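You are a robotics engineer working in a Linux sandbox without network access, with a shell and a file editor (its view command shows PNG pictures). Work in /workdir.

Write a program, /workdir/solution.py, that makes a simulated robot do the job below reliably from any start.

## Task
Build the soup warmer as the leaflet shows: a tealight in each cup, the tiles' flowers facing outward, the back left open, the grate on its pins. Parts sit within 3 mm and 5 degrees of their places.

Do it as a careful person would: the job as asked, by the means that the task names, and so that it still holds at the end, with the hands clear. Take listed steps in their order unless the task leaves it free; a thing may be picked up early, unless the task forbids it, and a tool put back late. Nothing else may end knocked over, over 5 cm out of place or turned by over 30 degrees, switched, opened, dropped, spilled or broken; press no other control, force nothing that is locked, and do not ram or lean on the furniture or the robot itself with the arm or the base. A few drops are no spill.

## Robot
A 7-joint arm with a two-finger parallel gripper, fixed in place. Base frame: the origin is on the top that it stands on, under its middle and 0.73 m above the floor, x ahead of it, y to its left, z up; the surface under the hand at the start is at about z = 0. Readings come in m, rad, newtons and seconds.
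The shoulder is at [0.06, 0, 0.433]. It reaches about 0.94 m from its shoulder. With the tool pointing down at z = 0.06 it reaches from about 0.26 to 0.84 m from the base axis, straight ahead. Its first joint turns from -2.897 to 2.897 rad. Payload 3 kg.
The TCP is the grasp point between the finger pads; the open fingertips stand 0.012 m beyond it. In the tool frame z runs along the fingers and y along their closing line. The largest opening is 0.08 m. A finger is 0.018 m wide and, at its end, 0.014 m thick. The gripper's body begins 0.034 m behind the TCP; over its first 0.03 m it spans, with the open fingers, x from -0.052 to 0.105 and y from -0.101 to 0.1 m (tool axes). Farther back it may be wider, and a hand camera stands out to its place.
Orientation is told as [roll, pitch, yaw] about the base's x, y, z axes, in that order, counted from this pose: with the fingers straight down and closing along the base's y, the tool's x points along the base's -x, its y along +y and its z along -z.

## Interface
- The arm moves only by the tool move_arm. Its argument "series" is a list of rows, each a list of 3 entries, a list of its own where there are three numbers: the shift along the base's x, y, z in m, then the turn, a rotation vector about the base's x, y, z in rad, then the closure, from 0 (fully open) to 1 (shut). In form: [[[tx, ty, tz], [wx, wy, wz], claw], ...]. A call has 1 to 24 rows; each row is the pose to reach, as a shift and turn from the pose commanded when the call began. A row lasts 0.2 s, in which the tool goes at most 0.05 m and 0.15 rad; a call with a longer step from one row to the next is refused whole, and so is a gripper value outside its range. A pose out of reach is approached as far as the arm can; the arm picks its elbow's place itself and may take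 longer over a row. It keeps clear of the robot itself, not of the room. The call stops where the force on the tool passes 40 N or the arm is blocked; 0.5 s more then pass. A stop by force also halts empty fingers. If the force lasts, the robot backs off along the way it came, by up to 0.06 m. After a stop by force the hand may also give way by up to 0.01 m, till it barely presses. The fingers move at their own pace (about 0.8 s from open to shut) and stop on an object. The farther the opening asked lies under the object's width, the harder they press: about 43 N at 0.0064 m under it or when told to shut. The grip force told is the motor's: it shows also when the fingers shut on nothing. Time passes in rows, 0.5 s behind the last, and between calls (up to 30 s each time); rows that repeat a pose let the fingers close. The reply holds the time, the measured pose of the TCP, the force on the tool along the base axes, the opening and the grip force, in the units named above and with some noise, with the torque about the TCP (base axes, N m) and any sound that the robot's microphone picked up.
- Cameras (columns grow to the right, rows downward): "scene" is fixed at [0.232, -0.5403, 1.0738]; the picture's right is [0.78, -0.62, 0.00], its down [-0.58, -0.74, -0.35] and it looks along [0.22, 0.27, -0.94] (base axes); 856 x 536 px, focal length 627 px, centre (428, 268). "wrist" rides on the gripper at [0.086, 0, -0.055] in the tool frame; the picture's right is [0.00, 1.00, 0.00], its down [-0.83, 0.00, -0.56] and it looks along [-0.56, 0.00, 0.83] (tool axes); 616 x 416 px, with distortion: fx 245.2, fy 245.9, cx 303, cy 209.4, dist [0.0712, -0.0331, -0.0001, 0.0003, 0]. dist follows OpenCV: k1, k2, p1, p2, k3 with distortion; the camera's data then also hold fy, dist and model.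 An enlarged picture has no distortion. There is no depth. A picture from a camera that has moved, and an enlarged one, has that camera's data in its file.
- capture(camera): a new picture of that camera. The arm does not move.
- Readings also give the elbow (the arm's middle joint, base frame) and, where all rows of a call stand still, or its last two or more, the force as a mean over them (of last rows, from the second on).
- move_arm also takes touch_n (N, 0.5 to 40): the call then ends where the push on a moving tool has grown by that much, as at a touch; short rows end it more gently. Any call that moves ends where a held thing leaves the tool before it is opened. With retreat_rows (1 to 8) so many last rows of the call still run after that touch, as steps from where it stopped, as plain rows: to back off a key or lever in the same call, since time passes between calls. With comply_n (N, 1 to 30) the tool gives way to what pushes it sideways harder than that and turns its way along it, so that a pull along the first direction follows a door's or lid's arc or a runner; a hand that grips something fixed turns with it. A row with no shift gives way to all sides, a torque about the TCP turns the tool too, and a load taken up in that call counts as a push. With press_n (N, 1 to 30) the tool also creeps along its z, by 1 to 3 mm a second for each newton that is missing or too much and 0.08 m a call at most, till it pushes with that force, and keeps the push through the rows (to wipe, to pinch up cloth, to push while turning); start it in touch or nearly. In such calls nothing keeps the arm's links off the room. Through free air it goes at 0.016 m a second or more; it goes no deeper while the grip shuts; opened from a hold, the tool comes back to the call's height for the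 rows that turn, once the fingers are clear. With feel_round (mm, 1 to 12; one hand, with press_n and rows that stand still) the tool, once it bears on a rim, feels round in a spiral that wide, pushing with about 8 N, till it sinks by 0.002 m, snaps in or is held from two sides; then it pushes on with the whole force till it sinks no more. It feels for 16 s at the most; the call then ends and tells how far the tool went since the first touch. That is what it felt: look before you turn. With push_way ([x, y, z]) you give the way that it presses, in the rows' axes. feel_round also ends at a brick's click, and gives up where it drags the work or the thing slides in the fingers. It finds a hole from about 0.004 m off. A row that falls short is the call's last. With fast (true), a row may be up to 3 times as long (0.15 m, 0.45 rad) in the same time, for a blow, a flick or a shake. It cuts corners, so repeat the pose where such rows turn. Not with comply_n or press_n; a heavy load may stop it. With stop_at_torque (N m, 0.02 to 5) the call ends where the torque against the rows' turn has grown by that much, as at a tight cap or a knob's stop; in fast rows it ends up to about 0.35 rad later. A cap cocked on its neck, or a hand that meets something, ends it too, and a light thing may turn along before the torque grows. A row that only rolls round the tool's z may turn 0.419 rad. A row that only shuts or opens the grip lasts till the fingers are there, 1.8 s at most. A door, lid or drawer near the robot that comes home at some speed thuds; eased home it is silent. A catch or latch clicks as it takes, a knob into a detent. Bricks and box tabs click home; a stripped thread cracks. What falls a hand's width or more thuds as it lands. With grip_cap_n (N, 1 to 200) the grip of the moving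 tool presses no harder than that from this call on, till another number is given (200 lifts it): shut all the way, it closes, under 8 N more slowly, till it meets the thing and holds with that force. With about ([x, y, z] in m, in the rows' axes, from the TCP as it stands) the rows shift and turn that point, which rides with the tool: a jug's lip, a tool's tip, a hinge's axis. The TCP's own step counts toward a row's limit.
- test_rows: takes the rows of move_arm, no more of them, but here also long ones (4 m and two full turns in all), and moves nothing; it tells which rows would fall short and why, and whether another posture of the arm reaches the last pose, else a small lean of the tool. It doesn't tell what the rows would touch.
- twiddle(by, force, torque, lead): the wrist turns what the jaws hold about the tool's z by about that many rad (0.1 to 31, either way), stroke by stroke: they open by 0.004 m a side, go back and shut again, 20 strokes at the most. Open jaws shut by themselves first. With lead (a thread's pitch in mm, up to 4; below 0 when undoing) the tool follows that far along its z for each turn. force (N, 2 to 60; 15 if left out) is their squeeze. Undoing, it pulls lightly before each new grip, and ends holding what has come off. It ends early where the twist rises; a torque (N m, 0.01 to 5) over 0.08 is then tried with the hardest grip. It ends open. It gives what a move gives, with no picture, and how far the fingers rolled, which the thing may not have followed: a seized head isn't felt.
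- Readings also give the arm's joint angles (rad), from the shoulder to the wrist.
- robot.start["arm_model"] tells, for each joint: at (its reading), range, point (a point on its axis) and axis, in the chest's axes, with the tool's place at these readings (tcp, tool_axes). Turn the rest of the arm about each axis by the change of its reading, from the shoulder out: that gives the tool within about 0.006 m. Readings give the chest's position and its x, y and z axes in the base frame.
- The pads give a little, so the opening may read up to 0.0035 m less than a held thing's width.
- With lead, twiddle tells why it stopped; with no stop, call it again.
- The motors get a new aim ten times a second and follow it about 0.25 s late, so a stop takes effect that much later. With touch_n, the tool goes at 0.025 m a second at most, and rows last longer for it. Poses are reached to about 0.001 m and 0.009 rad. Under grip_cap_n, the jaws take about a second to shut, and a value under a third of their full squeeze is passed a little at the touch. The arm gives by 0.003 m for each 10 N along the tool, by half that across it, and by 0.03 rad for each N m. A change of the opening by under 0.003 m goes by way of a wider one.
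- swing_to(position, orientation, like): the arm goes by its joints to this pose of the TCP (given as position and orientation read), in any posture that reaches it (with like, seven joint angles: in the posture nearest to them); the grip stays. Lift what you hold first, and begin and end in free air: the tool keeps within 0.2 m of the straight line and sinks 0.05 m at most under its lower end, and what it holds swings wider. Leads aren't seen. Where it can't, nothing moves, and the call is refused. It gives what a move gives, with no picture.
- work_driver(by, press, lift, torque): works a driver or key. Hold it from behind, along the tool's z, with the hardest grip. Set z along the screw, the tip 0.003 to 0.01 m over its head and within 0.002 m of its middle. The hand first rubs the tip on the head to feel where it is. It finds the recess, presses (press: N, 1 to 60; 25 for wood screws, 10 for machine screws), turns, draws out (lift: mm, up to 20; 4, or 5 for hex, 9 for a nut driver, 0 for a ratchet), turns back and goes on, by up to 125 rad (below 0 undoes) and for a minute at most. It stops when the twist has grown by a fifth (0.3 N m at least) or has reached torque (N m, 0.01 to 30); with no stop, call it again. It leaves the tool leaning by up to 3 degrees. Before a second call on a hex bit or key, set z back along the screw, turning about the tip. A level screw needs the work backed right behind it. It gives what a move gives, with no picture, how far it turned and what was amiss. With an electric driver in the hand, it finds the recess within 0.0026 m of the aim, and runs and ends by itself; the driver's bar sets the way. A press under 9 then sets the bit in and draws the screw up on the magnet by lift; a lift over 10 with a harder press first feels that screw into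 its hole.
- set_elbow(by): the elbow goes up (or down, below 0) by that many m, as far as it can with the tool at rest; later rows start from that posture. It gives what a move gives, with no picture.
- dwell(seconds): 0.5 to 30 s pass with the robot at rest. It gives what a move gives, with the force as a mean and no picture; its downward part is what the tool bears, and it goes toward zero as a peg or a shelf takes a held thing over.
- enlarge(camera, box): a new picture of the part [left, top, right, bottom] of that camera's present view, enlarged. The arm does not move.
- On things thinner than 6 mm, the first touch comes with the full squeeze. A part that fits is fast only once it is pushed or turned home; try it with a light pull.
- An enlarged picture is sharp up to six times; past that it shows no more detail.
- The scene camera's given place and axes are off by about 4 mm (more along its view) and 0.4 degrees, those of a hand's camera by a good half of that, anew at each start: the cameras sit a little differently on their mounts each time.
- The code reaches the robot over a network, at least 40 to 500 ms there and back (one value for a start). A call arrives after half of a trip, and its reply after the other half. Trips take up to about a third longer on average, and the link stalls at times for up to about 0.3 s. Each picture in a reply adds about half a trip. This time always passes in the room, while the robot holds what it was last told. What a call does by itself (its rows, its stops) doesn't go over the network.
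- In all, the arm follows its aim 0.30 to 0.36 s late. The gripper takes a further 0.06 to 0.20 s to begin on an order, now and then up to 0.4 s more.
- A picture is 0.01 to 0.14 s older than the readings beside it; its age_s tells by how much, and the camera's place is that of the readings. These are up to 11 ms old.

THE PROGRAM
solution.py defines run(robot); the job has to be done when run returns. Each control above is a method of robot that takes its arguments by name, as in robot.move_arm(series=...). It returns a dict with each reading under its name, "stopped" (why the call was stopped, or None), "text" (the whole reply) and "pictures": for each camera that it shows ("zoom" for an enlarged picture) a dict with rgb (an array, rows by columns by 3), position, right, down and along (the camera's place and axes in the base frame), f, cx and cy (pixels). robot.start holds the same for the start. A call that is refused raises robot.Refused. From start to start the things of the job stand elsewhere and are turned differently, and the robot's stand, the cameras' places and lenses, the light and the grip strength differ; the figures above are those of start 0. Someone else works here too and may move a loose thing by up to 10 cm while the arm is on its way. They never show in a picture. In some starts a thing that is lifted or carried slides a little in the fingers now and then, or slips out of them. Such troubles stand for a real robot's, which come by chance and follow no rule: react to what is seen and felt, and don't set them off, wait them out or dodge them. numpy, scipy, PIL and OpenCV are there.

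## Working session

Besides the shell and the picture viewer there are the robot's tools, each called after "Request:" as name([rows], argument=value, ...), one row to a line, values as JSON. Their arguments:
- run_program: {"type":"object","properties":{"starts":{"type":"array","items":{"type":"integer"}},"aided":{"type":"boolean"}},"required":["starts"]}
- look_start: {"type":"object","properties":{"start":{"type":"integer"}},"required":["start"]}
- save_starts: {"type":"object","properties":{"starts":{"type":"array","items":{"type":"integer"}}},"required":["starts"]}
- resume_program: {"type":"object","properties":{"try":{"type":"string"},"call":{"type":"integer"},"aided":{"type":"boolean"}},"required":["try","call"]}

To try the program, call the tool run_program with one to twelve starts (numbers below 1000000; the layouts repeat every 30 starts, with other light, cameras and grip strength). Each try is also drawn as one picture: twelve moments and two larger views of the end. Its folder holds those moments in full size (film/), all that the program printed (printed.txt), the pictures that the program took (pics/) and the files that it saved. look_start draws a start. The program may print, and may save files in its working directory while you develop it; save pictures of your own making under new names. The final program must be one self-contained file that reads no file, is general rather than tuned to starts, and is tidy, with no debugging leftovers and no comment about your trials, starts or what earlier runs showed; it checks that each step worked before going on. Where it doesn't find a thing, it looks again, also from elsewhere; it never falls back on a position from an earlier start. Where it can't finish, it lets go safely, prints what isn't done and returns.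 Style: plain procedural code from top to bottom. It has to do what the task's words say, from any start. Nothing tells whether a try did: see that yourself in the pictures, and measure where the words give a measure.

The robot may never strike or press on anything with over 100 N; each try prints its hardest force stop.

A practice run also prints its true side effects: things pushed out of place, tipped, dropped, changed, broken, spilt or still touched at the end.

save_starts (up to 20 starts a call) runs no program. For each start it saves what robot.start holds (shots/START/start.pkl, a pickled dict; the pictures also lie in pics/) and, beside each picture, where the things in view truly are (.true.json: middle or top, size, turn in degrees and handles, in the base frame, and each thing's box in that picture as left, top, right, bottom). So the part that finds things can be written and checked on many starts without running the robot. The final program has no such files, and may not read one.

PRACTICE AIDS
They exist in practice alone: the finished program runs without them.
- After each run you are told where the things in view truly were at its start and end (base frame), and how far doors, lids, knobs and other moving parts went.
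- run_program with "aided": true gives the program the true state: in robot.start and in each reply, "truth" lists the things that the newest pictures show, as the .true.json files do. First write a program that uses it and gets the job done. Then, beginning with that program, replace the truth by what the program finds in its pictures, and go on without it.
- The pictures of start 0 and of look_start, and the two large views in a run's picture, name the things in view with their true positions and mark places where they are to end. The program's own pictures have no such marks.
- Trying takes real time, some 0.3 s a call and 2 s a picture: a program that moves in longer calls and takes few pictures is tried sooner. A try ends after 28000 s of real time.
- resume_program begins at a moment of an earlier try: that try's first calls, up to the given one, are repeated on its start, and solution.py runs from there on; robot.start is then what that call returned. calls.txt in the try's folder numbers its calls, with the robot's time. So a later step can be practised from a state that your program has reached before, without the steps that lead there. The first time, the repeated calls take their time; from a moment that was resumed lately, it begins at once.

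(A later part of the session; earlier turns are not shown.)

```bash
cd /workdir; cat src/1_geometry.py src/3_arm.py
```

```text
"""Builds the soup warmer: cups, tealights, posts, tiles, grate, in the leaflet's order.

Parts are found by their colours in the hand camera's pictures and measured by fitting their
edges. Each is looked at again before it is gripped, in the fingers before it is put in, and in
its place afterwards. Lengths are in metres, and poses are 4 x 4 matrices. A part's frame is at its
middle; the hand's frame is at the TCP, with z toward the wrist and x away from the camera.
"""
import cv2
import numpy as np
from scipy import ndimage
from scipy.spatial.transform import Rotation

MM = 0.001
DEG = np.pi / 180
world = {}


# ---------------------------------------------------------------- poses

def frame(place=(0, 0, 0), yaw=0.0, pitch=0.0, roll=0.0):
    pose = np.eye(4)
    pose[:3, :3] = Rotation.from_euler("xyz", [roll, pitch, yaw]).as_matrix()
    pose[:3, 3] = place
    return pose


def nudge(step):
    """The pose made of a shift and a rotation vector; rows of them give as many poses."""
    pose = np.tile(np.eye(4), (*step.shape[:-1], 1, 1))
    pose[..., :3, :3] = Rotation.from_rotvec(step[..., 3:6]).as_matrix()
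    pose[..., :3, 3] = step[..., :3]
    return pose


def shifted(pose, x=0.0, y=0.0, z=0.0):
    moved = pose.copy()
    moved[..., :3, 3] += (x, y, z)
    return moved


def turned(pose, turn):
    """A pose turned on the spot by a rotation vector in the base axes."""
    moved = pose.copy()
    moved[:3, :3] = Rotation.from_rotvec(turn).as_matrix() @ pose[:3, :3]
    return moved


def difference(target, pose):
    """The shift and the rotation vector, in the base axes, that lead from pose to target."""
    turn = Rotation.from_matrix(target[:3, :3] @ pose[:3, :3].T).as_rotvec()
    return target[:3, 3] - pose[:3, 3], turn


def apply(pose, points):
    return np.asarray(points) @ pose[:3, :3].T + pose[:3, 3]


def heading(pose):
    return np.arctan2(-pose[..., 0, 1], pose[..., 1, 1])


def tilt(pose):
    return np.arccos(np.clip(pose[..., 2, 2], -1, 1))


def apart(first, second):
    return np.linalg.norm(first[:3, 3] - second[:3, 3])


def askew(first, second):
    return np.linalg.norm(difference(first, second)[1])


def unit(vectors):
    return vectors / (np.linalg.norm(vectors, axis=-1, keepdims=True) + 1e-12)


inv = np.linalg.inv


# ---------------------------------------------------------------- shapes (given in mm)

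def box(x, y, z):
    """A solid: its middle, its half sizes and whether it is round."""
    spans = np.array([x, y, z], float) * MM
    return spans.mean(1), np.abs(spans[:, 1] - spans[:, 0]) / 2, False


def cylinder(radius, z):
    return box((-radius, radius), (-radius, radius), z)[:2] + (True,)


def ring(count):
    angles = np.arange(count) * 2 * np.pi / count
    return np.c_[np.cos(angles), np.sin(angles), np.zeros(count)]


def corners(solid):
    middle, half, is_round = solid
    plan = ring(16) if is_round else np.array([[1, 1, 0], [-1, 1, 0], [-1, -1, 0], [1, -1, 0]])
    return middle + half * np.vstack([plan + [0, 0, 1], plan - [0, 0, 1]])


def within(solids, points):
    inside = np.zeros(len(points), bool)
    for middle, half, is_round in solids:
        local = np.abs(points - middle) / half
        inside |= (local < 1).all(1) & (not is_round or np.hypot(local[:, 0], local[:, 1]) < 1)
    return inside


def edge_samples(points, tangents, first, second, bevel):
    """Rows of point, tangent, the normals of the two faces that meet there, and edge radius."""
    columns = np.broadcast_arrays(points, tangents, first, second)
    return np.c_[np.hstack(columns), np.full(len(points), bevel * MM)]


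def circle_edges(middle, radius, count, up=1, side=1, bevel=0.0):
    """The rim of a round body (side 1), or a line on a flat face (side 0)."""
    out, face = ring(count), np.array([0.0, 0.0, up])
    return edge_samples((np.array(middle) + radius * out) * MM, np.cross(face, out), face,
                        out if side else face, bevel)


def rectangle_edges(middle, half, spacing):
    """The outline of a rectangle on a face that looks up."""
    points = corners((np.array(middle) * MM, np.array([*half, 0]) * MM, False))[:4]
    lines = []
    for start, end in zip(points, np.roll(points, 1, 0)):
        count = max(2, round(np.linalg.norm(end - start) / MM / spacing))
        along = (np.arange(count)[:, None] + 1) / (count + 1)
        lines.append(edge_samples(start + along * (end - start), unit(end - start),
                                  [0, 0, 1], [0, 0, 1], 0))
    return np.vstack(lines)


def box_edges(solids, spacing, bevel, least=3):
    """The outer edges of a body made of boxes."""
    lines, axes = [], np.eye(3)
    for middle, half, _ in solids:
        for axis in range(3):
            count = max(least, round(2 * half[axis] / MM / spacing))
            along = (2 * (np.arange(count)[:, None] + 1) / (count + 1) - 1) * axes[axis]
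            for first in (axes[axis - 1], -axes[axis - 1]):
                for second in (axes[axis - 2], -axes[axis - 2]):
                    points = middle + half * (along + first + second)
                    seam = within(solids, points + 0.1 * MM * (first - second))
                    seam |= within(solids, points + 0.1 * MM * (second - first))
                    lines.append(edge_samples(points, axes[axis], first, second, bevel)[~seam])
    return np.vstack(lines)


def skin(solids, spacing):
    """Samples of a body's surface: rows of point and outward normal, as long as the area it stands for."""
    rows = []
    for middle, half, is_round in solids:
        counts = np.ceil(2 * half / MM / spacing).astype(int)
        for normal in np.vstack([np.eye(3), -np.eye(3)]):
            steps = [[side] if side else (2 * np.arange(count) + 1) / count - 1
                     for side, count in zip(normal, counts)]
            grid = np.stack(np.meshgrid(*steps), -1).reshape(-1, 3)
            normals = np.tile(normal * 4 * half[normal == 0].prod() / len(grid), (len(grid), 1))
            if is_round and not normal[2]:
                grid[:, :2] = unit(grid[:, :2])
                normals = grid * [1, 1, 0] * np.linalg.norm(normals[0]) * np.pi / 4
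            points = middle + half * grid
            outer = ~within(solids, points + 0.1 * MM * unit(normals))
            outer &= within(solids, points - 0.1 * MM * unit(normals))
            rows.append(np.c_[points, normals][outer])
    return np.vstack(rows)


def top_of(samples):
    return samples[samples[:, 5] > 0]


def tile_skin():
    """A tile is beige but for its face, which is white with pink flowers."""
    samples = skin(TILE, 5.6)
    face = samples[:, 4] < 0
    bloom = np.any([np.hypot(samples[:, 0] / MM - x, samples[:, 2] / MM) < radius for x, radius in FLOWERS], 0)
    return dict(pink=samples[face & bloom] * [1, 1, 1, 3, 3, 3], glaze=samples[face & ~bloom],
                beige=samples[~face])


def posed_edges(pose, edges):
    directions = edges[:, 3:12].reshape(-1, 3) @ pose[:3, :3].T
    return np.c_[apply(pose, edges[:, :3]), directions.reshape(-1, 9), edges[:, 12]]


SIGNS = [(-1, -1), (1, -1), (1, 1), (-1, 1)]
SOCKETS = [(65 * x, 65 * y) for x, y in SIGNS]
RECESSES = [(-28, 0), (28, 0)]
LABEL = (0, -75.6, 11.2)
FLOWERS = [(-31, 9), (0, 13), (31, 9)]
TILE_FACE = frame((0, -2 * MM, 0), roll=90 * DEG)

BASE = [box((-82.5, 82.5), (-82.5, 82.5), (-11, 11))]
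CUP = [cylinder(22.2, (-9, 9))]
TEALIGHT = [cylinder(19, (-8, 8))]
POST = [box((2.5 * x, 10 * x), (2.5 * y, 10 * y), (-25.5, 28.5)) for x, y in SIGNS] + [
    box((-5, 5), (-5, 5), (-25.5, 28.5)), box((-7, 7), (-7, 7), (-35.3, -25.5)),
    cylinder(3.5, (28.5, 36.5))]
TILE = [box((-59.5, 59.5), (-2, 2), (-25, 25))]
GRATE = [box(x, (-57, 57), (-4.5, 4.5)) for x in ((-74, -57), (-36, -28), (-4, 4), (28, 36), (57, 74))] + [
    box((-74, 74), (57 * side, 74 * side), (-4.5, 4.5)) for side in (-1, 1)]

# For each kind: its solids, half size, how many turns about its z look alike, how many the kit
# holds, its skin by colours, and its edges.
KINDS = {
    "base": dict(
        solids=BASE, half=(82.5, 82.5, 11), alike=4, count=1,
        skin=dict(slate=top_of(skin(BASE, 9))),
        edges=np.vstack([box_edges(BASE, 7, 0.7), rectangle_edges(LABEL, (25.2, 4.6), 5)]
                        + [rectangle_edges((x, y, 10.8), (7.4, 7.4), 3) for x, y in SOCKETS])),
    "cup": dict(
        solids=CUP, half=(22.2, 22.2, 9), alike=24, count=2,
        skin=dict(gold=skin(CUP, 4.5)),
        edges=np.vstack([circle_edges((0, 0, 9), 22.2, 60, bevel=0.3),
                         circle_edges((0, 0, -7.5), 22.2, 60, up=-1, bevel=0.3)])),
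    "tealight": dict(
        solids=TEALIGHT, half=(19, 19, 8), alike=24, count=2,
        skin=dict(white=top_of(skin(TEALIGHT, 3))),
        edges=np.vstack([circle_edges((0, 0, 8), 19, 60, bevel=0.3),
                         circle_edges((0, 0, -8), 19, 40, up=-1, bevel=0.8)])),
    "post": dict(
        solids=POST, half=(10, 10, 36.5), alike=4, count=4,
        skin=dict(copper=skin([box((-10, 10), (-10, 10), (-25.5, 28.5))] + POST[-2:], 4.5)),
        edges=box_edges(POST[:-1], 2.5, 0.3)),
    "tile": dict(
        solids=TILE, half=(59.5, 2, 25), alike=1, count=3,
        skin=tile_skin(),
        edges=np.vstack([box_edges([box((-59.5, 59.5), (-2.1, 2.1), (-25, 25))], 6, 0.4, least=9)] + [
            posed_edges(TILE_FACE, circle_edges((x, 0, 0), 0.33 * radius, 12, side=0))
            for x, radius in FLOWERS])),
    "grate": dict(
        solids=GRATE, half=(74, 74, 4.5), alike=2, count=1,
        skin=dict(black=skin(GRATE, 9)),
        edges=box_edges(GRATE, 5, 0.3)),
}
ROUND = ("cup", "tealight")

# Where the parts belong, in the frame of the base and in the leaflet's order.
SLOTS = {
    "cup": [frame((x * MM, y * MM, 15.5 * MM)) for x, y in RECESSES],
    "tealight": [frame((x * MM, y * MM, 24 * MM)) for x, y in RECESSES],
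    "post": [frame((x * MM, y * MM, 36.5 * MM)) for x, y in SOCKETS],
    "tile": [frame(yaw=yaw * DEG) @ frame((0, -65 * MM, 36 * MM)) for yaw in (0, 90, -90)],
    "grate": [frame((0, 0, 69.5 * MM))],
}


def extent(kind, margin=0.0):
    return corners((0, np.array(KINDS[kind]["half"]) * MM + margin, kind in ROUND))


def alike(kind, pose):
    """All poses that look like this one. A tile looks the same with its other long edge up."""
    if kind == "tile":
        return [pose, pose @ frame(pitch=np.pi)]
    count = KINDS[kind]["alike"]
    return [pose @ frame(yaw=k * 2 * np.pi / count) for k in range(count)]


def height_under(kind, pose):
    """How far a part reaches below its middle."""
    half, up = np.array(KINDS[kind]["half"]) * MM, np.abs(pose[..., 2, :3])
    if kind in ROUND:
        return half[0] * np.hypot(up[..., 0], up[..., 1]) + half[2] * up[..., 2]
    return up @ half


def levelled(kind, pose):
    """The nearest pose in which a part rests squarely on one of its sides."""
    up = pose[2, :3]
    side = np.eye(3)[np.abs(up).argmax()] * np.sign(up)
    if kind in ROUND and not side[2]:
        side = unit(up * [1, 1, 0])
    axis = pose[:3, :3] @ np.cross(side, up)
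    return turned(pose, unit(axis) * np.arcsin(np.linalg.norm(axis)))


def finger_solids(gap):
    inner = gap / MM / 2
    return [box((-width, width), (side * inner, side * (inner + thickness)), z)
            for side in (-1, 1)
            for width, thickness, z in ((9, 14.5, (-12, 6)), (10, 21, (6, 20)), (11, 27, (20, 36)))]


HAND = [box((-19, 19), (-103, 103), (34, 44)), box((-24, 24), (-103, 103), (44, 60)),
        box((-32, 32), (-103, 103), (60, 105)), box((30, 54), (-24, 24), (45, 88)),
        box((-105, -75), (-20, 20), (48, 66)), box((-113, -30), (-20, 20), (64, 98)),
        cylinder(48, (105, 200))]
PALM = box((-17, 17), (-100, 100), (35.5, 100))
PLINTH = box((-195, 153), (-136, 216), (0, 101))
ROBOT = [box((-195, 153), (-136, 216), (68, 101)), box((-70, 160), (-100, 100), (101, 330))]


# ---------------------------------------------------------------- the arm

def learn_arm(start):
    model, chest = start["arm_model"], np.array(start["chest position"])
    hand = frame(chest + model["tcp"])
    hand[:3, :3] = np.array(model["tool_axes"]).T * [-1, 1, -1]
    world["arm"] = dict(at=np.array(model["at"]), range=np.array(model["range"]), hand=hand,
                        axes=np.array(model["axis"]), points=chest + model["point"])


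def arm_chain(joints):
    """For rows of joint angles: the hand's poses, and the joints' axes and places."""
    arm = world["arm"]
    pose, axes, points = np.tile(np.eye(4), (len(joints), 1, 1)), [], []
    for angles, axis, point in zip((joints - arm["at"]).T, arm["axes"], arm["points"]):
        axes.append(pose[:, :3, :3] @ axis)
        points.append(pose[:, :3, :3] @ point + pose[:, :3, 3])
        turn = np.tile(np.eye(4), (len(joints), 1, 1))
        turn[:, :3, :3] = Rotation.from_rotvec(np.outer(angles, axis)).as_matrix()
        turn[:, :3, 3] = point - turn[:, :3, :3] @ point
        pose = pose @ turn
    return pose @ arm["hand"], np.stack(axes, 1), np.stack(points, 1)


def polar(poses):
    """Bearing and distance from the shoulder, and the hand's twist against that bearing."""
    offset = poses[..., :2, 3] - world["arm"]["points"][0, :2]
    bearing = np.arctan2(offset[..., 1], offset[..., 0])
    middle = -world["arm"]["range"][6].mean()
    twist = (heading(poses) - bearing - middle + np.pi) % (2 * np.pi) - np.pi + middle
    return bearing, np.linalg.norm(offset, axis=-1), twist


def solve_joints(poses, seeds):
    """Joint angles near these for hand poses, and how near the arm is to its limits (inf: out of reach)."""
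    low, high = world["arm"]["range"].T + np.outer([0.4, -0.03], np.arange(7) == 3)
    joints = seeds
    for count in range(36):
        hands, axes, points = arm_chain(joints)
        turn = Rotation.from_matrix(poses[:, :3, :3] @ hands[:, :3, :3].transpose(0, 2, 1)).as_rotvec()
        miss = np.c_[poses[:, :3, 3] - hands[:, :3, 3], 0.3 * turn]
        slopes = np.dstack([np.cross(axes, hands[:, None, :3, 3] - points), 0.3 * axes])
        drift = 0.1 * (seeds - joints) * [0, 0, 1, 0, 1, 0, 0] * (count < 24)
        rest = miss - (slopes * drift[..., None]).sum(1)
        damped = slopes.transpose(0, 2, 1) @ slopes + 4e-4 * np.eye(6)
        step = (slopes @ np.linalg.solve(damped, rest[..., None]))[..., 0] + drift
        step /= np.maximum(1, np.abs(step).max(1, keepdims=True) / 0.4)
        joints = np.clip(joints + step, low, high)
    spare = np.minimum(joints - low, high - joints)
    strain = (np.maximum(0.4 - spare, 0) ** 2).sum(1) * 12 + 0.1 * joints[:, 4] ** 2
    reached = (np.linalg.norm(miss, axis=1) < MM) & (spare.min(1) > 0.02)
    return joints, np.where(reached, strain, np.inf)


def cramped(joints):
    """Tells where the arm would fold too tightly if the hand were lifted from these postures."""
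    wrist = arm_chain(joints)[2][:, 5] - world["arm"]["points"][0]
    wrist[:, 2] += np.clip(-wrist[:, 2], 0, 0.085)
    return np.linalg.norm(wrist, axis=1) < 0.24


def postures(poses):
    """Joint angles for hand poses, with their strain. Close to the robot the wrist is swung aside."""
    bearing, _, twist = polar(poses)
    seeds = np.tile([0, 0.4, 0, 2.0, 0, 0.7, 0], (len(poses), 1))
    seeds[:, 0], seeds[:, 6] = bearing, -twist
    joints, strain = solve_joints(poses, seeds)
    tight = cramped(joints) | (joints[:, 3] > 2.9)
    strain += 7 * cramped(joints)
    for side in (1, -1) if tight.any() else ():
        aside = seeds[tight] + [0, 0.2, 0, 0.6, 0, -0.9, 0] + side * np.array([-0.8, 0, 0.9, 0, 1.5, 0, -1.3])
        other, other_strain = solve_joints(poses[tight], aside)
        better = (other_strain + 1 < strain[tight]) & ~cramped(other)
        index = np.flatnonzero(tight)[better]
        joints[index], strain[index] = other[better], other_strain[better] + 1
    return joints, strain


def note(reply):
    """Takes in the readings of a reply."""
    world["hand"] = frame(reply["position"], *reply["orientation"][::-1])
    world.update(gap=reply["finger_gap"], joints=np.array(reply["joint angles"]))
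    if world["held"]:
        world["held"]["pose"] = world["hand"] @ world["hold"]
    return reply


def rows_to(poses):
    """The rows that lead through these poses; their turns go on smoothly past half a circle."""
    rows, last = [], np.zeros(3)
    for pose in poses:
        shift, turn = difference(pose, world["hand"])
        last = min(turn, turn - 2 * np.pi * unit(turn), key=lambda option: np.linalg.norm(option - last))
        rows.append([shift.tolist(), last.tolist(), world["claw"]])
    return rows


def follow(waypoints, stride=42 * MM, settle=2, **options):
    """Moves the hand through poses in short rows. Tells whether it got to the last one."""
    poses, last = [], world["hand"]
    for waypoint in waypoints:
        shift, turn = difference(waypoint, last)
        count = int(max(np.linalg.norm(shift) / stride, np.linalg.norm(turn) / 0.125)) + 1
        for share in np.arange(1, count + 1) / count:
            poses.append(shifted(turned(last, share * turn), *share * shift))
        last = waypoint
    while poses:
        batch, poses = poses[:24 - settle], poses[24 - settle:]
        series = rows_to(batch + batch[-1:] * (0 if poses else settle))
        stopped = note(world["robot"].move_arm(series=series, **options))["stopped"]
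        if stopped or apart(world["hand"], batch[-1]) > 5 * MM or askew(world["hand"], batch[-1]) > 0.02 + DEG:
            return False
    return True


def ask_gap(width):
    """Sets the opening of the fingers for the moves to come."""
    world["claw"] = float(np.clip(1 - width / 0.08, 0, 1))


# ---------------------------------------------------------------- keeping clear

def surface_points(solids, spacing):
    points = []
    for middle, half, is_round in solids:
        counts = np.ceil(2 * half / spacing).astype(int) + 1
        grid = np.stack(np.meshgrid(*[np.linspace(-1, 1, count) for count in counts]), -1).reshape(-1, 3)
        grid = grid[np.abs(grid).max(1) > 0.999]
        if is_round:
            grid[:, :2] /= np.maximum(1, np.linalg.norm(grid[:, :2], axis=1, keepdims=True))
        points.append(middle + half * grid)
    return np.vstack(points)


def height_map(without=None):
    """The height of what stands on the table, but for one part."""
    heights = np.zeros_like(world["ground"])
    bodies = [corners(PLINTH)] + [apply(part["pose"], corners(solid)) for part in world["parts"]
                                  if part is not without for solid in KINDS[part["kind"]]["solids"]]
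    for body in sorted(bodies, key=lambda body: body[:, 2].max()):
        paint(heights, cells(body), float(body[:, 2].max()))
    # Holders that show through the grate are under it.
    holders = world["holders"] * (without is None or without["kind"] != "grate")
    return np.maximum.reduce([heights, world["ground"], holders, world["tall"]])


def headroom(heights, poses, points):
    """For each pose, how far the lowest of these points is above the map."""
    placed = points @ poses[:, :3, :3].transpose(0, 2, 1) + poses[:, None, :3, 3]
    return (placed[..., 2] - lookup(heights, placed)).min(1)


def crowding(heights, poses, gap):
    """How close the hand comes to things at these poses (inf: it would touch them)."""
    fingers, body = surface_points(finger_solids(gap), 7 * MM), surface_points(HAND, 14 * MM)
    cost = np.zeros(len(poses))
    for margin, penalty in ((2, np.inf), (4, 2.0), (8, 0.6), (16, 0.15)):
        live = np.isfinite(cost)
        close = headroom(cv2.dilate(heights, disc(margin * MM)), poses[live], fingers) < 0.8 * MM
        close |= headroom(cv2.dilate(heights, disc((margin + 4) * MM)), poses[live], body) < (2 + margin / 2) * MM
        cost[live] += np.where(close, penalty, 0)
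    return cost


def pose_costs(heights, poses, gap):
    """How awkward these hand poses are for the arm and for what stands around (inf: impossible)."""
    cost = crowding(heights, poses, gap) + 2 * tilt(poses) ** 2
    live = np.isfinite(cost)
    if live.any():
        joints, strain = postures(poses[live])
        elbow, wrist = arm_chain(joints)[2][:, [3, 5]].transpose(1, 0, 2)
        links = np.stack([wrist + (elbow - wrist) * share for share in (0, 0.2, 0.4, 0.6)], 1)
        room = (links[..., 2] - lookup(cv2.dilate(heights, np.ones((55, 55), np.uint8)), links)).min(1)
        outline = poses[live, :2, :3] @ surface_points(HAND, 60 * MM).T + poses[live, :2, 3:]
        column = np.linalg.norm(outline - world["arm"]["points"][0, :2, None], axis=1).min(1)
        cost[live] += np.where((room > 70 * MM) & (column > 0.1), strain + 7 * (column < 0.125), np.inf)
    return cost


def raised(pose, lift, seed=None):
    """A pose lifted, and moved away from the robot if the arm cannot fold that far; with its posture."""
    outward = frame(yaw=polar(pose)[0])[:3, 0]
    poses = np.array([shifted(pose, *(outward * more * MM + [0, 0, lift])) for more in range(0, 160, 20)])
    joints, strain = postures(poses) if seed is None else solve_joints(poses, np.tile(seed, (len(poses), 1)))
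    first = (np.isfinite(strain) & (joints[:, 3] < 2.97)).argmax()
    return poses[first], joints[first]


def route(start, goal):
    """The poses over start and goal between which the arm swings clear of everything, and its postures."""
    load, points = world["held"], surface_points(finger_solids(0.08) + HAND, 20 * MM)
    if load:
        points = np.vstack([points, apply(world["hold"], surface_points(KINDS[load["kind"]]["solids"], 20 * MM))])
    heights = np.maximum(cv2.dilate(height_map(load), disc(24 * MM)), 80 * MM) + (22 if load else 12) * MM
    lifts = np.maximum(-headroom(heights, np.array([start, goal]), points), 0)
    for _ in range(8):
        tops, ends = zip(raised(start, lifts[0], world["joints"]), raised(goal, lifts[1]))
        joints = np.linspace(*ends, 37)
        lack = np.maximum(-headroom(heights, arm_chain(joints)[0], points), 0)
        if lack.max() < 3 * MM:
            break
        lifts += np.minimum([lack[:26].max(), lack[-26:].max()], 0.08)
    return tops, joints


def swing(pose, joints):
    """Takes the hand to a pose by the joints, into this posture. Tells whether it got there."""
    orientation = Rotation.from_matrix(pose[:3, :3]).as_euler("xyz")
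    try:
        note(world["robot"].swing_to(position=pose[:3, 3].tolist(), orientation=orientation.tolist(),
                                     like=joints.tolist()))
    except world["robot"].Refused:
        return False
    return apart(world["hand"], pose) < 5 * MM and askew(world["hand"], pose) < 2 * DEG


def travel(goal):
    """Goes up, across and down to a pose above the table. Tells whether the hand is there."""
    start = world["hand"]
    (first, last), joints = route(start, goal)
    rise, fall = first[2, 3] - start[2, 3], last[2, 3] - goal[2, 3]
    if rise > 4 * MM:
        follow([shifted(start, z=z * MM) for z in (3, 12, 70) if z * MM < rise] + [first], settle=0)
    bow = polar(np.array([first, last]))[1].max() * (1 - np.cos((joints[-1, 0] - joints[0, 0]) / 2))
    legs = min(1 + int(np.sqrt(bow / 0.15)), 4)
    path = np.concatenate([arm_chain(joints[:-1])[0], [last]])
    for end in range(36 // legs, 37, 36 // legs):
        if not (swing(path[end], joints[end]) or follow(path[end - 36 // legs + 3:end + 1:3])):
            return False
    return fall < 4 * MM or follow([shifted(goal, z=min(fall, 70 * MM)), goal])


# ---------------------------------------------------------------- looking

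def look():
    return cover_tall_things(make_view(world["robot"].capture(camera="wrist")["pictures"]["wrist"]))


def look_closely(points):
    """An enlarged picture of the part of the view that holds these points."""
    lens = world["lens"]
    pixels = project(lens, points, world["hand"] @ inv(lens["hand_in_camera"]) @ world["mount"])
    low, high = np.clip(pixels.min(0), 0, lens["size"]), np.clip(pixels.max(0), 0, lens["size"])
    size = lens["size"] * np.clip(((high - low + 24) / lens["size"]).max(), 1 / 6, 0.95)
    corner = np.clip((low + high - size) / 2, 0, lens["size"] - size)
    area = [int(value) for value in (*corner, *(corner + size))]
    return make_view(world["robot"].enlarge(camera="wrist", box=area)["pictures"]["zoom"])


def viewpoint(target, bearing, slope, distance):
    """The hand's pose that sets the camera a distance from a target, looking down at a slope."""
    sight = frame(yaw=bearing, pitch=slope)[:3, 0]
    hand = frame(yaw=bearing, pitch=slope - 62 * DEG)
    eye = inv(world["lens"]["hand_in_camera"])[:3, 3]
    return shifted(hand, *(target - distance * sight - hand[:3, :3] @ eye))


def look_from(target, bearing, slope, distance, earlier=()):
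    """Goes to an easy viewpoint near the one asked for, and away from those of earlier pictures."""
    changes = [(turn, tip, more) for turn in range(-165, 181, 15) for tip in (0, -12, 12) for more in (0, 0.04)]
    poses = np.array([viewpoint(target, bearing + turn * DEG, slope + tip * DEG, distance + more)
                      for turn, tip, more in changes])
    heights = np.maximum(height_map(world["held"]), 90 * MM)
    cost = pose_costs(heights, poses, 0.08) + np.abs(changes) @ [0.03, 0.04, 10]
    cost += 80 * np.maximum(0.33 - polar(poses)[1], 0)
    sights = unit((poses @ inv(world["lens"]["hand_in_camera"]))[:, :3, 3] - target)
    for view in earlier:
        cost += 8 * (sights @ unit(camera_of(view)[:3, 3] - target) > np.cos(28 * DEG))
    return np.isfinite(cost.min()) and travel(poses[cost.argmin()])
```

```bash
cd /workdir; cat src/2_vision.py
```

```text
# ---------------------------------------------------------------- pictures

def given_camera(picture):
    pose = np.eye(4)
    pose[:3] = np.array([picture[key] for key in ("right", "down", "along", "position")]).T
    pose[:3, :3] = Rotation.from_matrix(pose[:3, :3]).as_matrix()
    return pose


def learn_lens(picture):
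    world["lens"] = dict(f=picture["f"], centre=np.array([picture["cx"], picture["cy"]]),
                         size=np.array(picture["rgb"].shape[1::-1]),
                         hand_in_camera=inv(given_camera(picture)) @ world["hand"])


def make_view(picture):
    """A picture without distortion, with its camera's pose and the pixels that show the table."""
    rgb, f, centre = picture["rgb"], picture["f"], np.array([picture["cx"], picture["cy"]]) - 0.5
    covered = np.zeros(rgb.shape[:2], np.uint8)
    if "dist" in picture:
        lens = np.array([[f, 0, centre[0]], [0, picture["fy"], centre[1]], [0, 0, 1]])
        plain = np.array([[f, 0, centre[0]], [0, f, centre[1]], [0, 0, 1]])
        maps = cv2.initUndistortRectifyMap(lens, np.array(picture["dist"], float), None, plain,
                                           rgb.shape[1::-1], cv2.CV_32FC1)
        rgb = cv2.remap(rgb, *maps, cv2.INTER_CUBIC, borderMode=cv2.BORDER_REPLICATE)
        covered = cv2.remap(covered, *maps, cv2.INTER_NEAREST, borderValue=1)
    given = given_camera(picture)
    lab = cv2.cvtColor(rgb.astype(np.float32) / 255, cv2.COLOR_RGB2Lab)
    logs = np.log(cv2.GaussianBlur(rgb.astype(np.float32), (0, 0), 0.7) + 6)
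    view = dict(given=given, f=f, centre=centre, size=np.array(rgb.shape[1::-1]), gap=world["gap"],
                hand=given @ world["lens"]["hand_in_camera"], lab=cv2.GaussianBlur(lab, (0, 0), 0.8),
                tones=np.dstack([-np.diff(logs, axis=2), logs.mean(2)]))
    for solid in ROBOT:
        paint_solid(covered, view, np.eye(4), solid)
    view["inside"] = cv2.dilate(covered, np.ones((5, 5), np.uint8)) == 0
    for solid in finger_solids(view["gap"]) + HAND[:2]:
        paint_solid(covered, view, view["hand"], solid)
    if world["held"]:
        for solid in KINDS[world["held"]["kind"]]["solids"]:
            paint_solid(covered, view, world["held"]["pose"], solid)
    view["open"] = cv2.dilate(covered, np.ones((7, 7), np.uint8)) == 0
    return view


def camera_of(view):
    return view["given"] @ world["mount"]


def project(view, points, camera=None):
    camera = camera_of(view) if camera is None else camera
    local = (np.asarray(points) - camera[:3, 3]) @ camera[:3, :3]
    return view["centre"] + view["f"] * local[..., :2] / np.maximum(local[..., 2:], MM)


def pixels_per_metre(view, point):
    camera = camera_of(view)
    return view["f"] / max((point - camera[:3, 3]) @ camera[:3, 2], MM)


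def paint(image, points, value):
    hull = cv2.convexHull(np.round(np.clip(points, -1e4, 1e4) * 16).astype(np.int32))
    cv2.fillConvexPoly(image, hull, value, cv2.LINE_8, 4)


def paint_solid(image, view, pose, solid):
    """Paints what a solid covers in a picture; what lies behind the camera is cut off."""
    camera, points = camera_of(view), apply(pose, corners(solid))
    depth = (points - camera[:3, 3]) @ camera[:3, 2] - 20 * MM
    front, back = depth > 0, depth <= 0
    if front.any():
        share = depth[front, None] / (depth[front, None] - depth[back])
        cuts = points[front, None] + share[..., None] * (points[back] - points[front, None])
        paint(image, project(view, np.vstack([points[front], cuts.reshape(-1, 3)])), 1)


def sample(image, pixels):
    """The image's values at these pixels (rows by columns by 2), 0 outside it."""
    pixels = np.clip(pixels, -1e4, 1e4).astype(np.float32)
    return cv2.remap(image.astype(np.float32, copy=False), pixels, None, cv2.INTER_LINEAR)


def shows(view, colour):
    """Where a picture shows a colour. Colours are told by how they differ from the table's."""
    if "colours" not in view:
        red, yellow, light = np.moveaxis(view["tones"] - world["wood"], 2, 0)
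        view["colours"] = colours = dict(
            wood=(np.abs(red) < 0.06) & (np.abs(yellow) < 0.11),
            blue=(red < -0.225) & (yellow < -0.25) & (light > -1.2),
            slate=(np.abs(red + 0.18) < 0.045) & (np.abs(yellow + 0.33) < 0.07) & (light > -1.1),
            white=(np.abs(red + 0.12) < 0.055) & (np.abs(yellow + 0.21) < 0.07) & (light > -0.4),
            black=(light < -0.95) & (yellow < -0.12) & (red < 0.05),
            copper=(red - 0.45 * yellow > 0.13) & (yellow > -0.15) & (red > 0.1),
            gold=(yellow - 1.6 * red > 0.22) & (yellow > -0.1),
            pink=(red > 0.08) & (yellow < -0.25),
            glaze=(red > -0.17) & (np.abs(yellow + 0.24) < 0.08) & (light > -0.7),
            beige=(np.abs(red + 0.045) < 0.04) & (np.abs(yellow + 0.115) < 0.045))
        colours["foreign"] = ~colours["wood"] & ~colours["blue"]
    return view["colours"][colour] & view["open"]


# ---------------------------------------------------------------- the map of the table

CELL = 2 * MM
MAP_CORNER = np.array([-0.25, -0.85])
MAP_POINTS = MAP_CORNER + CELL * np.dstack(np.meshgrid(np.arange(700), np.arange(850)))


def cells(points):
    return (np.asarray(points)[..., :2] - MAP_CORNER) / CELL


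def lookup(grid, points):
    index = np.rint(cells(points)).astype(int)
    return grid[np.clip(index[..., 1], 0, grid.shape[0] - 1), np.clip(index[..., 0], 0, grid.shape[1] - 1)]


def disc(radius):
    size = 2 * round(radius / CELL) + 1
    return cv2.getStructuringElement(cv2.MORPH_ELLIPSE, (size, size))


def map_to_picture(view, height):
    """The homography from the cells of the map, at a height, to a picture's pixels."""
    lens = np.array([[view["f"], 0, view["centre"][0]], [0, view["f"], view["centre"][1]], [0, 0, 1]])
    plane = np.array([[CELL, 0, MAP_CORNER[0]], [0, CELL, MAP_CORNER[1]], [0, 0, height], [0, 0, 1]])
    return lens @ inv(camera_of(view))[:3] @ plane


def votes(views, masks, height):
    """For each cell of the map at a height: how many pictures mark it, and how many see it."""
    total = 0
    for view, mask in zip(views, masks):
        total += cv2.warpPerspective(np.dstack([mask, view["open"]]).astype(np.float32),
                                     map_to_picture(view, height), MAP_POINTS.shape[1::-1],
                                     flags=cv2.INTER_LINEAR | cv2.WARP_INVERSE_MAP)
    return total[..., 0], total[..., 1]


def cover_tall_things(view):
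    """Leaves out of a picture what may be the leaflet with its drawings, or lies off the table."""
    for height in np.arange(-10 * MM, min(0.28, camera_of(view)[2, 3] - 20 * MM), 30 * MM):
        view["open"] &= cv2.warpPerspective(world["tall"], map_to_picture(view, height), tuple(view["size"]),
                                            borderValue=1) < 0.1
    return view


def learn_wood(views):
    """The table's colour: the commonest warm one within the arm's reach."""
    ahead = MAP_POINTS[::5, ::5]
    ahead = ahead[(ahead[..., 0] > 0.2) & (np.linalg.norm(ahead, axis=2) < 0.8)]
    ahead = np.c_[ahead, np.zeros(len(ahead))][None]
    tones = np.vstack([sample(view["tones"], project(view, ahead))[sample(view["open"], project(view, ahead)) == 1]
                       for view in views])
    warmth = tones[:, 0] + tones[:, 1]
    wood = np.median(tones[warmth > np.percentile(warmth, 70)], axis=0)
    for _ in range(4):
        wood = np.median(tones[np.abs(tones[:, :2] - wood[:2]).max(1) < 0.05], axis=0)
    world["wood"] = wood


def most(views, colours, height, radius):
    """The cells where most pictures show one of these colours, but for specks under a radius."""
    masks = [np.any([shows(view, colour) for colour in colours], axis=0) for view in views]
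    marked, seen = votes(views, masks, height)
    return cv2.morphologyEx((marked > 0.5 * seen + 0.1).astype(np.uint8), cv2.MORPH_OPEN, disc(radius))


def outlines(grid):
    return sorted(cv2.findContours(grid, cv2.RETR_EXTERNAL, cv2.CHAIN_APPROX_SIMPLE)[0], key=cv2.contourArea)[::-1]


def map_mats(views):
    blue, mats = most(views, ["blue"], 8 * MM, 2 * MM), np.zeros(MAP_POINTS.shape[:2], np.uint8)
    near_blue = cv2.dilate(blue, disc(30 * MM)) & most(views, ["blue", "black"], 8 * MM, 0)
    joined = cv2.morphologyEx(blue | near_blue, cv2.MORPH_OPEN, disc(6 * MM))
    for outline in outlines(cv2.morphologyEx(joined, cv2.MORPH_CLOSE, disc(8 * MM)))[:2]:
        if cv2.contourArea(cv2.convexHull(outline)) * CELL ** 2 > 0.02:
            paint(mats, cv2.boxPoints(cv2.minAreaRect(outline)), 1)
    world["ground"] = mats * np.float32(8 * MM)


def map_holders(views):
    """The low wooden holders on the mats."""
    wood = most(views, ["wood"], 19 * MM, 0) & cv2.erode((world["ground"] > 0).astype(np.uint8), disc(8 * MM))
    world["holders"] = cv2.dilate(wood, disc(2 * MM)) * np.float32(21 * MM)


def map_tall_things(views):
    """All that lies off the table, and whatever large thing stands on it, is kept clear of."""
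    table = most(views, ["wood"], 0, 12 * MM) | (world["ground"] > 0)
    for part in parts_of("base"):
        paint(table, cells(apply(part["pose"], 1.3 * corners(BASE[0]))), 1)
    paint(table, cells(1.15 * corners(PLINTH)), 1)
    top = np.zeros_like(table)
    paint(top, outlines(cv2.morphologyEx(table, cv2.MORPH_CLOSE, disc(10 * MM)))[0][:, 0], 1)
    other = (1 - top) | ((1 - table) & most(views, ["foreign"], 0, 0))
    tall = cv2.morphologyEx(cv2.morphologyEx(other, cv2.MORPH_CLOSE, disc(4 * MM)), cv2.MORPH_OPEN, disc(50 * MM))
    world["tall"] = (cv2.dilate(tall, disc(22 * MM)) & other) * np.float32(0.28)


# ---------------------------------------------------------------- fitting a part to pictures

# A part counts as found where the shares of its outline and of its colour that show add up to this.
FOUND = 1.25
# What counts neither for nor against a colour: things stand on the base, and shaded beige is like wood.
NEUTRAL = dict(slate="foreign", beige="wood")


def hidden(points, eye, pose, solids):
    """Which points have one of these solids between them and the eye."""
    back = inv(pose)
    points, eye = apply(back, points), apply(back, eye)
    ray = eye - points + 1e-9
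    covered = np.zeros(len(points), bool)
    for middle, half, is_round in solids:
        start = points - middle
        low, high = (-half - start) / ray, (half - start) / ray
        near, far = np.minimum(low, high).max(1), np.maximum(low, high).min(1)
        if is_round:
            a, b = (ray[:, :2] ** 2).sum(1), (ray[:, :2] * start[:, :2]).sum(1)
            root = np.sqrt(np.maximum(b * b - a * ((start[:, :2] ** 2).sum(1) - half[0] ** 2), 0))
            near, far = np.maximum(near, (-b - root) / a), np.minimum(far, (root - b) / a)
        covered |= (near < far) & (far > 0) & (near < 1)
    return covered


def visible_edges(part, pose, view):
    """The edge samples that a picture should show: points and tangents, and which are outlines."""
    model, eye = KINDS[part["kind"]], camera_of(view)[:3, 3]
    edges = posed_edges(pose, model["edges"])
    points, tangents, first, second, bevel = np.split(edges, [3, 6, 9, 12], axis=1)
    sight = unit(eye - points)
    facing = np.c_[(first * sight).sum(1), (second * sight).sum(1)]
    flat = (first * second).sum(1) > 0.5
    sheer = (facing.min(1) < 0.03) | flat
    across = unit(np.cross(tangents, sight))
    across *= np.sign((across * (first + second)).sum(1))[:, None]
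    shown = points + bevel * (np.where(sheer[:, None], across, unit(first + second)) - first - second)
    behind = points + across * 2 / pixels_per_metre(view, pose[:3, 3]) - 0.2 * sight
    outline = flat | sheer & ~hidden(behind, eye, pose, model["solids"])
    pixels = project(view, shown)
    keep = (facing.max(1) > np.where(flat, 0.3, 0.02)) & (np.abs((tangents * sight).sum(1)) < 0.95)
    keep &= ((pixels > 6) & (pixels < view["size"] - 7)).all(1)
    keep &= sample(view["inside"], pixels[None])[0] > 0.99
    if part["kind"] in ("base", "grate"):
        keep &= outline
    probe = points + 0.4 * MM * (first + second)
    keep &= ~hidden(probe, eye, pose, model["solids"])
    keep &= ~hidden(probe + 0.5 * MM * sight, eye, view["hand"], finger_solids(view["gap"] + MM) + [PALM])
    for other in world["parts"]:
        if other is not part and apart(other["pose"], pose) < 0.2:
            keep &= ~hidden(probe, eye, other["pose"], KINDS[other["kind"]]["solids"])
    back = inv(pose)
    return apply(back, shown[keep]), tangents[keep] @ back[:3, :3].T, outline[keep]


def match_edges(view, points, tangents, reach):
    """For each sample the clearest edge within reach across it: its pixel, normal and strength."""
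    pixels = project(view, points)
    along = unit(project(view, points + 0.1 * MM * tangents) - pixels)
    normal = along[:, ::-1] * [-1, 1]
    steps = np.arange(-np.ceil(reach) - 1, np.ceil(reach) + 1.1, 0.5)
    line = pixels[:, None] + steps[:, None] * normal[:, None]
    profile = sum(sample(view["lab"], line + k * along[:, None]) for k in (-1.5, 0, 1.5)) / 3
    slope = np.linalg.norm((profile[:, 2:] - profile[:, :-2]) * [1, 1.6, 1.6], axis=2)
    before, here, after = slope[:, :-2], slope[:, 1:-1], slope[:, 2:]
    peaks = np.where((here >= before) & (here >= after), here, 0)
    best = np.argmax(peaks * np.exp(-(steps[2:-2] / reach) ** 2), axis=1)
    before, here, after, strength = (a[np.arange(len(best)), best] for a in (before, here, after, peaks))
    offset = steps[2:-2][best] + 0.25 * np.clip((before - after) / (before - 2 * here + after - 1e-9), -1, 1)
    return pixels + offset[:, None] * normal, normal, strength


def fit(part, views, pose, sigma, reach=3 * MM, pivot=None):
    """Moves a pose until the part's edges meet those in the pictures.

    sigma tells how far it may be off, along and about the axes of pivot; with six more entries the
    camera's mount is fitted too. Gives the pose and the share of its outline that is seen there.
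    """
    pivot = frame(pose[:3, 3]) if pivot is None else pivot
    local, mount, sigma = inv(pivot) @ pose, world["mount"], np.array(sigma)
    step, share = np.zeros(len(sigma)), 0.0

    def current(step):
        return pivot @ nudge(step) @ local, mount @ nudge(step[6:]) if len(step) > 6 else mount

    def misses(step):
        pose, seat = current(step)
        return np.concatenate([((project(view, apply(pose, points), view["given"] @ seat) - pixels) * normal).sum(1)
                               for view, points, pixels, normal, *_ in matches])

    for stage, shrink in enumerate((1, 1, 0.6, 0.35, 0.2, 0.1, 0.1)):
        pose, world["mount"] = current(step)
        if stage in (0, 2, 5):
            edges = [visible_edges(part, pose, view) for view in views]
        matches = []
        for view, (points, tangents, outline) in zip(views, edges):
            if len(points):
                scale = pixels_per_metre(view, pose[:3, 3])
                span = max(2.0, shrink * reach * scale, 0.5 * MM * scale)
                pixels, normal, strength = match_edges(view, apply(pose, points), tangents @ pose[:3, :3].T, span)
                worth = 40 / max(len(points), 50) / (0.7 ** 2 + (0.2 * MM * scale) ** 2)
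                trust = worth * np.clip(strength / 3 - 0.2, 0, 1) * np.where(outline, 1, 0.3)
                matches.append((view, points, pixels, normal, strength, outline, trust,
                                np.full(len(points), span)))
        if not matches:
            break
        strength, outline, trust, span = map(np.concatenate, list(zip(*matches))[4:])
        miss = misses(step)
        slopes = np.array([misses(step + 1e-5 * axis) - miss for axis in np.eye(len(step))]).T / 1e-5
        change = np.zeros(len(step))
        for _ in range(5):
            weight = trust / (1 + ((miss + slopes @ change) / (0.25 * span)) ** 2)
            normal_matrix = slopes.T @ (weight[:, None] * slopes) + np.diag(sigma ** -2.0)
            change = -np.linalg.solve(normal_matrix, slopes.T @ (weight * miss) + step / sigma ** 2)
        step = step + change
        good = (np.abs(miss + slopes @ change) < 0.5 * span) & (strength > 1.5)
        share = good[outline].sum() / max(outline.sum(), 25)
    pose, world["mount"] = current(step)
    return pose, share


def views_of(views, place, radius):
    """The pictures that show something of the surroundings of a place."""
    around = place + radius * np.vstack([ring(8), ring(8) / 2])[None]
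    return [view for view in views if sample(view["open"], project(view, around)).mean() > 0.2]


def colour_maps(part, views, place, colours=None):
    """For each picture and each colour of a part: where it shows near a place, and where it could."""
    kind, maps = part["kind"], []
    for view in views:
        eye, covered = camera_of(view)[:3, 3], np.zeros(view["open"].shape, np.uint8)
        for other in world["parts"]:
            nearer = np.linalg.norm(other["pose"][:3, 3] - eye) < np.linalg.norm(place - eye)
            if other is not part and (other["kind"] == kind or nearer and other["kind"] in ("post", "tile")):
                paint(covered, project(view, apply(other["pose"], extent(other["kind"]))), 1)
        blur = np.clip(1.2 * MM * pixels_per_metre(view, place), 0.5, 12)
        for colour, samples in KINDS[kind]["skin"].items():
            shown = np.any([shows(view, name) for name in colours or [colour]], axis=0)
            clear = view["open"] & (covered == 0)
            if colour in NEUTRAL:
                clear &= shown | ~shows(view, NEUTRAL[colour])
            layers = cv2.GaussianBlur(np.dstack([shown & clear, clear]).astype(np.float32), (0, 0), blur)
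            maps.append((view, np.linalg.norm(place - eye), samples.astype(np.float32), layers))
    return maps


def coverage(maps, poses):
    """For each pose, the areas of the part's skin that show its colour, are in sight, and face a camera."""
    areas = np.zeros((3, len(poses)))
    for view, distance, samples, layers in maps:
        local = (inv(camera_of(view)) @ poses)[:, :3].astype(np.float32)
        points = local[:, :, :3] @ samples[:, :3].T + local[:, :, 3:]
        pixels = points[:, :2] * (view["f"] / np.maximum(points[:, 2:], MM))
        found = sample(layers, pixels.transpose(0, 2, 1) + view["centre"].astype(np.float32))
        away = local[:, None, :, 3] / np.linalg.norm(local[:, None, :, 3], axis=2, keepdims=True) ** 3
        facing = np.maximum(-(away @ local[:, :, :3])[:, 0] @ samples[:, 3:].T, 0) * distance ** 2
        areas += [(facing * found[..., 0]).sum(1), (facing * found[..., 1]).sum(1), facing.sum(1)]
    return areas


def agreement(maps, poses):
    shown, in_sight, _ = coverage(maps, poses)
    return 2 * shown - in_sight


def colour_share(part, views, pose, colours=None):
    """The share of a part's place in the pictures that shows its colour, or nan if out of sight."""
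    shown, in_sight, facing = coverage(colour_maps(part, views, pose[:3, 3], colours), pose[None])[:, 0]
    return shown / in_sight if in_sight * len(views) > 0.4 * facing else np.nan


def search(kind, maps, poses, spread):
    """Of these poses and others that stray from the best by less and less, the one that agrees best."""
    for shrink in 0.75 ** np.arange(12 if spread[3] else 6):
        poses[:, 2, 3] = np.maximum(poses[:, 2, 3], height_under(kind, poses) - MM)
        best = poses[np.argsort(-agreement(maps, poses))[:40 if spread[3] else 12]]
        poses = np.repeat(best, 20, axis=0)
        steps = world["chance"].normal(size=(len(poses), 6)) * spread * shrink
        poses[:, :3, :3] = nudge(steps)[:, :3, :3] @ poses[:, :3, :3]
        poses[:, :3, 3] += steps[:, :3]
        poses[::20] = best
    return best[0]


def scattered(kind, turns, near, radius, count):
    """Poses with these turns, strewn about a place and set down on the table, a mat or the base."""
    poses = np.array(turns)[world["chance"].integers(len(turns), size=count)]
    offsets = unit(world["chance"].normal(size=(count, 2))) * np.sqrt(world["chance"].random((count, 1)))
    poses[:, :2, 3] = near[:2] + radius * offsets
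    ground = lookup(world["ground"], poses[:, :3, 3])
    for part in parts_of("base") if kind != "base" else ():
        ground[within(BASE, apply(inv(part["pose"]), poses[:, :3, 3]) * [1, 1, 0])] = 22 * MM
    poses[:, 2, 3] = ground + height_under(kind, poses) + (8 * MM * (ground > 0) if kind == "grate" else 0)
    return poses


def usual_turns(kind):
    turns = [frame(yaw=yaw * DEG) for yaw in range(0, 360 // KINDS[kind]["alike"], 3)]
    if kind == "post":
        turns += [frame(yaw=yaw * DEG, pitch=90 * DEG) for yaw in range(0, 360, 3)]
    return turns[:1] if kind in ROUND else turns


def is_level(kind, pose):
    return askew(levelled(kind, pose), pose) < 3.5 * DEG


def fit_resting(part, views, pose, reach=3 * MM):
    """Fits a part that rests on something. Gives its pose and how well edges and colours agree."""
    kind = part["kind"]
    if is_level(kind, pose):
        pose, lean = levelled(kind, pose), 0.05 * DEG if kind == "base" else 0.5 * DEG
    else:
        lean = 3 * DEG
    rise = 0.05 * MM if kind == "base" else 2 * MM if len(views) > 1 else 0.7 * MM
    pose, share = fit(part, views, pose, [reach, reach, rise, lean, lean, 5 * DEG], reach)
    sunk = lookup(world["ground"], pose[:3, 3]) + height_under(kind, pose) - pose[2, 3]
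    if 0 < sunk < 2 * MM and kind != "base":
        pose = shifted(pose, z=sunk)
    return pose, share + min(np.nan_to_num(colour_share(part, views, pose)), share + 0.2)


def locate(part, views, near, radius):
    """The best pose for a part near a place, be it standing, lying or leaning, and its merit."""
    kind, place = part["kind"], np.array([near[0], near[1], 20 * MM])
    close = 1 < len(views) < 5
    views = views_of(views, place, radius)
    maps, turns = colour_maps(part, views, place), usual_turns(kind)
    starts = scattered(kind, turns, near, radius, min(300 * len(turns), 3000))
    if "pose" in part:
        starts[::2] = part["pose"]
    stray = [4 * MM, 4 * MM, 2 * MM * (len(views) > 1 and kind != "base"), 0, 0, 4 * DEG]
    guesses = [search(kind, maps, starts, stray)]
    if kind == "base":
        pose = label_in_front(part, views, fit_resting(part, views, guesses[0], 8 * MM)[0])
        pose, merit = fit_resting(part, views, pose)
        return pose, merit + 0.35
    last = [other["pose"] for other in world["lost"] + [part] if other["kind"] == kind and "pose" in other]
    last = [pose for pose in last if np.linalg.norm(pose[:2, 3] - near[:2]) < radius + 60 * MM]
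    free = [pose for pose in seats(kind).values() if np.linalg.norm(pose[:2, 3] - near[:2]) < radius]
    pose, merit = best_fit(part, views, guesses + last + free)
    if merit > 1.7 or not close:
        return pose, merit
    turns = nudge(np.c_[np.zeros((3000, 3)), Rotation.random(3000, world["chance"]).as_rotvec()])
    starts = scattered(kind, turns, near, radius, 9000)
    starts[::3, 2, 3] += 60 * MM * world["chance"].random(3000)
    guesses = [search(kind, maps, np.vstack([starts, guesses + last]), [5 * MM] * 3 + [12 * DEG] * 3)]
    guesses += [pose @ nudge(step) for pose in last
                for step in world["chance"].normal(size=(12, 6)) * ([4 * MM] * 3 + [3 * DEG] * 3)]
    other, other_merit = best_fit(part, views, guesses)
    return (other, other_merit) if other_merit > merit + 0.05 else (pose, merit)


def best_fit(part, views, guesses):
    results = [fit_resting(part, views, pose) for guess in guesses for pose in ends_swapped(part["kind"], guess)]
    return max(results, key=lambda result: result[1])


def ends_swapped(kind, pose):
    """A pose, and for a fallen post also the one that points the other way."""
    return [pose, pose @ frame(pitch=np.pi)] if kind == "post" and tilt(pose) > 0.5 else [pose]


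def label_in_front(part, views, pose):
    """The base's pose, turned by right angles so that its front is where the label shows."""
    label = np.array([[[x, LABEL[1] + y, LABEL[2]] for x in range(-24, 25, 4)] for y in (-3, 0, 3)]) * MM
    poses = alike("base", pose)
    scores = [sum(sample(shows(view, "gold"), project(view, apply(pose, label))).sum() for view in views)
              - askew(pose, part.get("pose", pose)) for pose in poses]
    return poses[np.argmax(scores)]


# ---------------------------------------------------------------- the list of parts

# The colours that give a part away: at what height and how widely they show (mm), how much they
# count, and how much of them may show on other things.
CLUES = dict(slate=(22, 36, 1, 0), black=(24, 36, 1, 0), gold=(15, 12, 1, 0), white=(21, 10, 1, 0),
             copper=(15, 6, 1, 0), pink=(28, 6, 3, 0), beige=(12, 12, 1, 0.4))


def parts_of(kind):
    return [part for part in world["parts"] if part["kind"] == kind]


def loose(kind):
    return [part for part in parts_of(kind) if part["slot"] is None and part is not world["held"]]


def missing(kind):
    return KINDS[kind]["count"] - len(parts_of(kind))


def base():
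    return parts_of("base")[0]


def seats(kind):
    """The poses of the places that are still free for a kind, by their numbers."""
    taken = [part["slot"] for part in parts_of(kind)]
    return {slot: base()["pose"] @ pose for slot, pose in enumerate(SLOTS[kind]) if slot not in taken}


def take_seat(part):
    """Counts a part as built in if it was measured in a free place. Tells whether it was."""
    for slot, seat in seats(part["kind"]).items():
        skew = min(askew(part["pose"], pose) for pose in alike(part["kind"], seat))
        if apart(part["pose"], seat) < 2.5 * MM and (tilt(part["pose"]) if part["kind"] in ROUND else skew) < 4.5 * DEG:
            part.update(slot=slot, pose=seat)
    return part["slot"] is not None


def lose(part):
    """Strikes a part off the list, and notes where to look for it."""
    world["parts"] = [other for other in world["parts"] if other is not part]
    world["lost"].append(part)


def unexplained(kind, colour, views):
    """A map of how likely a part of this kind, other than the known ones, shows a colour in each cell."""
    masks = []
    for view in views:
        known = np.zeros(view["open"].shape, np.uint8)
        for part in world["parts"]:
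            if part["kind"] in (kind, "tile", "grate"):
                for solid in KINDS[part["kind"]]["solids"]:
                    paint_solid(known, view, part["pose"], solid)
            elif part["kind"] == "base" and kind == "cup":
                paint_solid(known, view, part["pose"], box((-42, 42), (-84, -70), (-11, 11)))
        masks.append(shows(view, colour) & (cv2.dilate(known, np.ones((5, 5), np.uint8)) == 0))
    height, blur, gain, floor = CLUES[colour]
    marked, seen = votes(views, masks, height * MM)
    likely = marked / (seen + 0.3) * (cv2.dilate(world["tall"], disc(14 * MM)) == 0)
    if colour == "beige":
        likely *= world["holders"] == 0
    likely[(MAP_POINTS[..., 0] < -0.05) | (np.linalg.norm(MAP_POINTS, axis=2) > 0.98)] = 0
    paint(likely, cells(corners(PLINTH) * [0.9, 1.12, 1]), 0)
    return gain * (cv2.GaussianBlur(likely, (0, 0), blur * MM / CELL) - floor)


def discover(kind, views):
    """Adds the missing parts of a kind that the pictures show. Gives the places that stay in doubt."""
    size, doubts = 14 * MM if kind == "tile" else max(KINDS[kind]["half"][0], 18) * MM, []
    likely, tried = None, np.zeros(MAP_POINTS.shape[:2], np.uint8)
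    while views and missing(kind) and len(doubts) < 4:
        if likely is None:
            likely = np.max([unexplained(kind, colour, views) for colour in KINDS[kind]["skin"] if colour in CLUES], 0)
        likely *= 1 - tried
        if likely.max() < 0.15:
            break
        near = MAP_POINTS[np.unravel_index(likely.argmax(), likely.shape)]
        paint(tried, cells(near + 1.6 * size * ring(12)[:, :2]), 1)
        part = dict(kind=kind, slot=None, failures=max([0] + [lost["failures"] for lost in world["lost"]]))
        part["pose"], merit = locate(part, views, near, max(size, 36 * MM))
        if merit < FOUND or any(apart(part["pose"], other["pose"]) < 15 * MM for other in parts_of(kind)):
            doubts.append(near)
        else:
            world["parts"].append(part)
            likely = None
            if kind != "base":
                take_seat(part)
    return doubts
```

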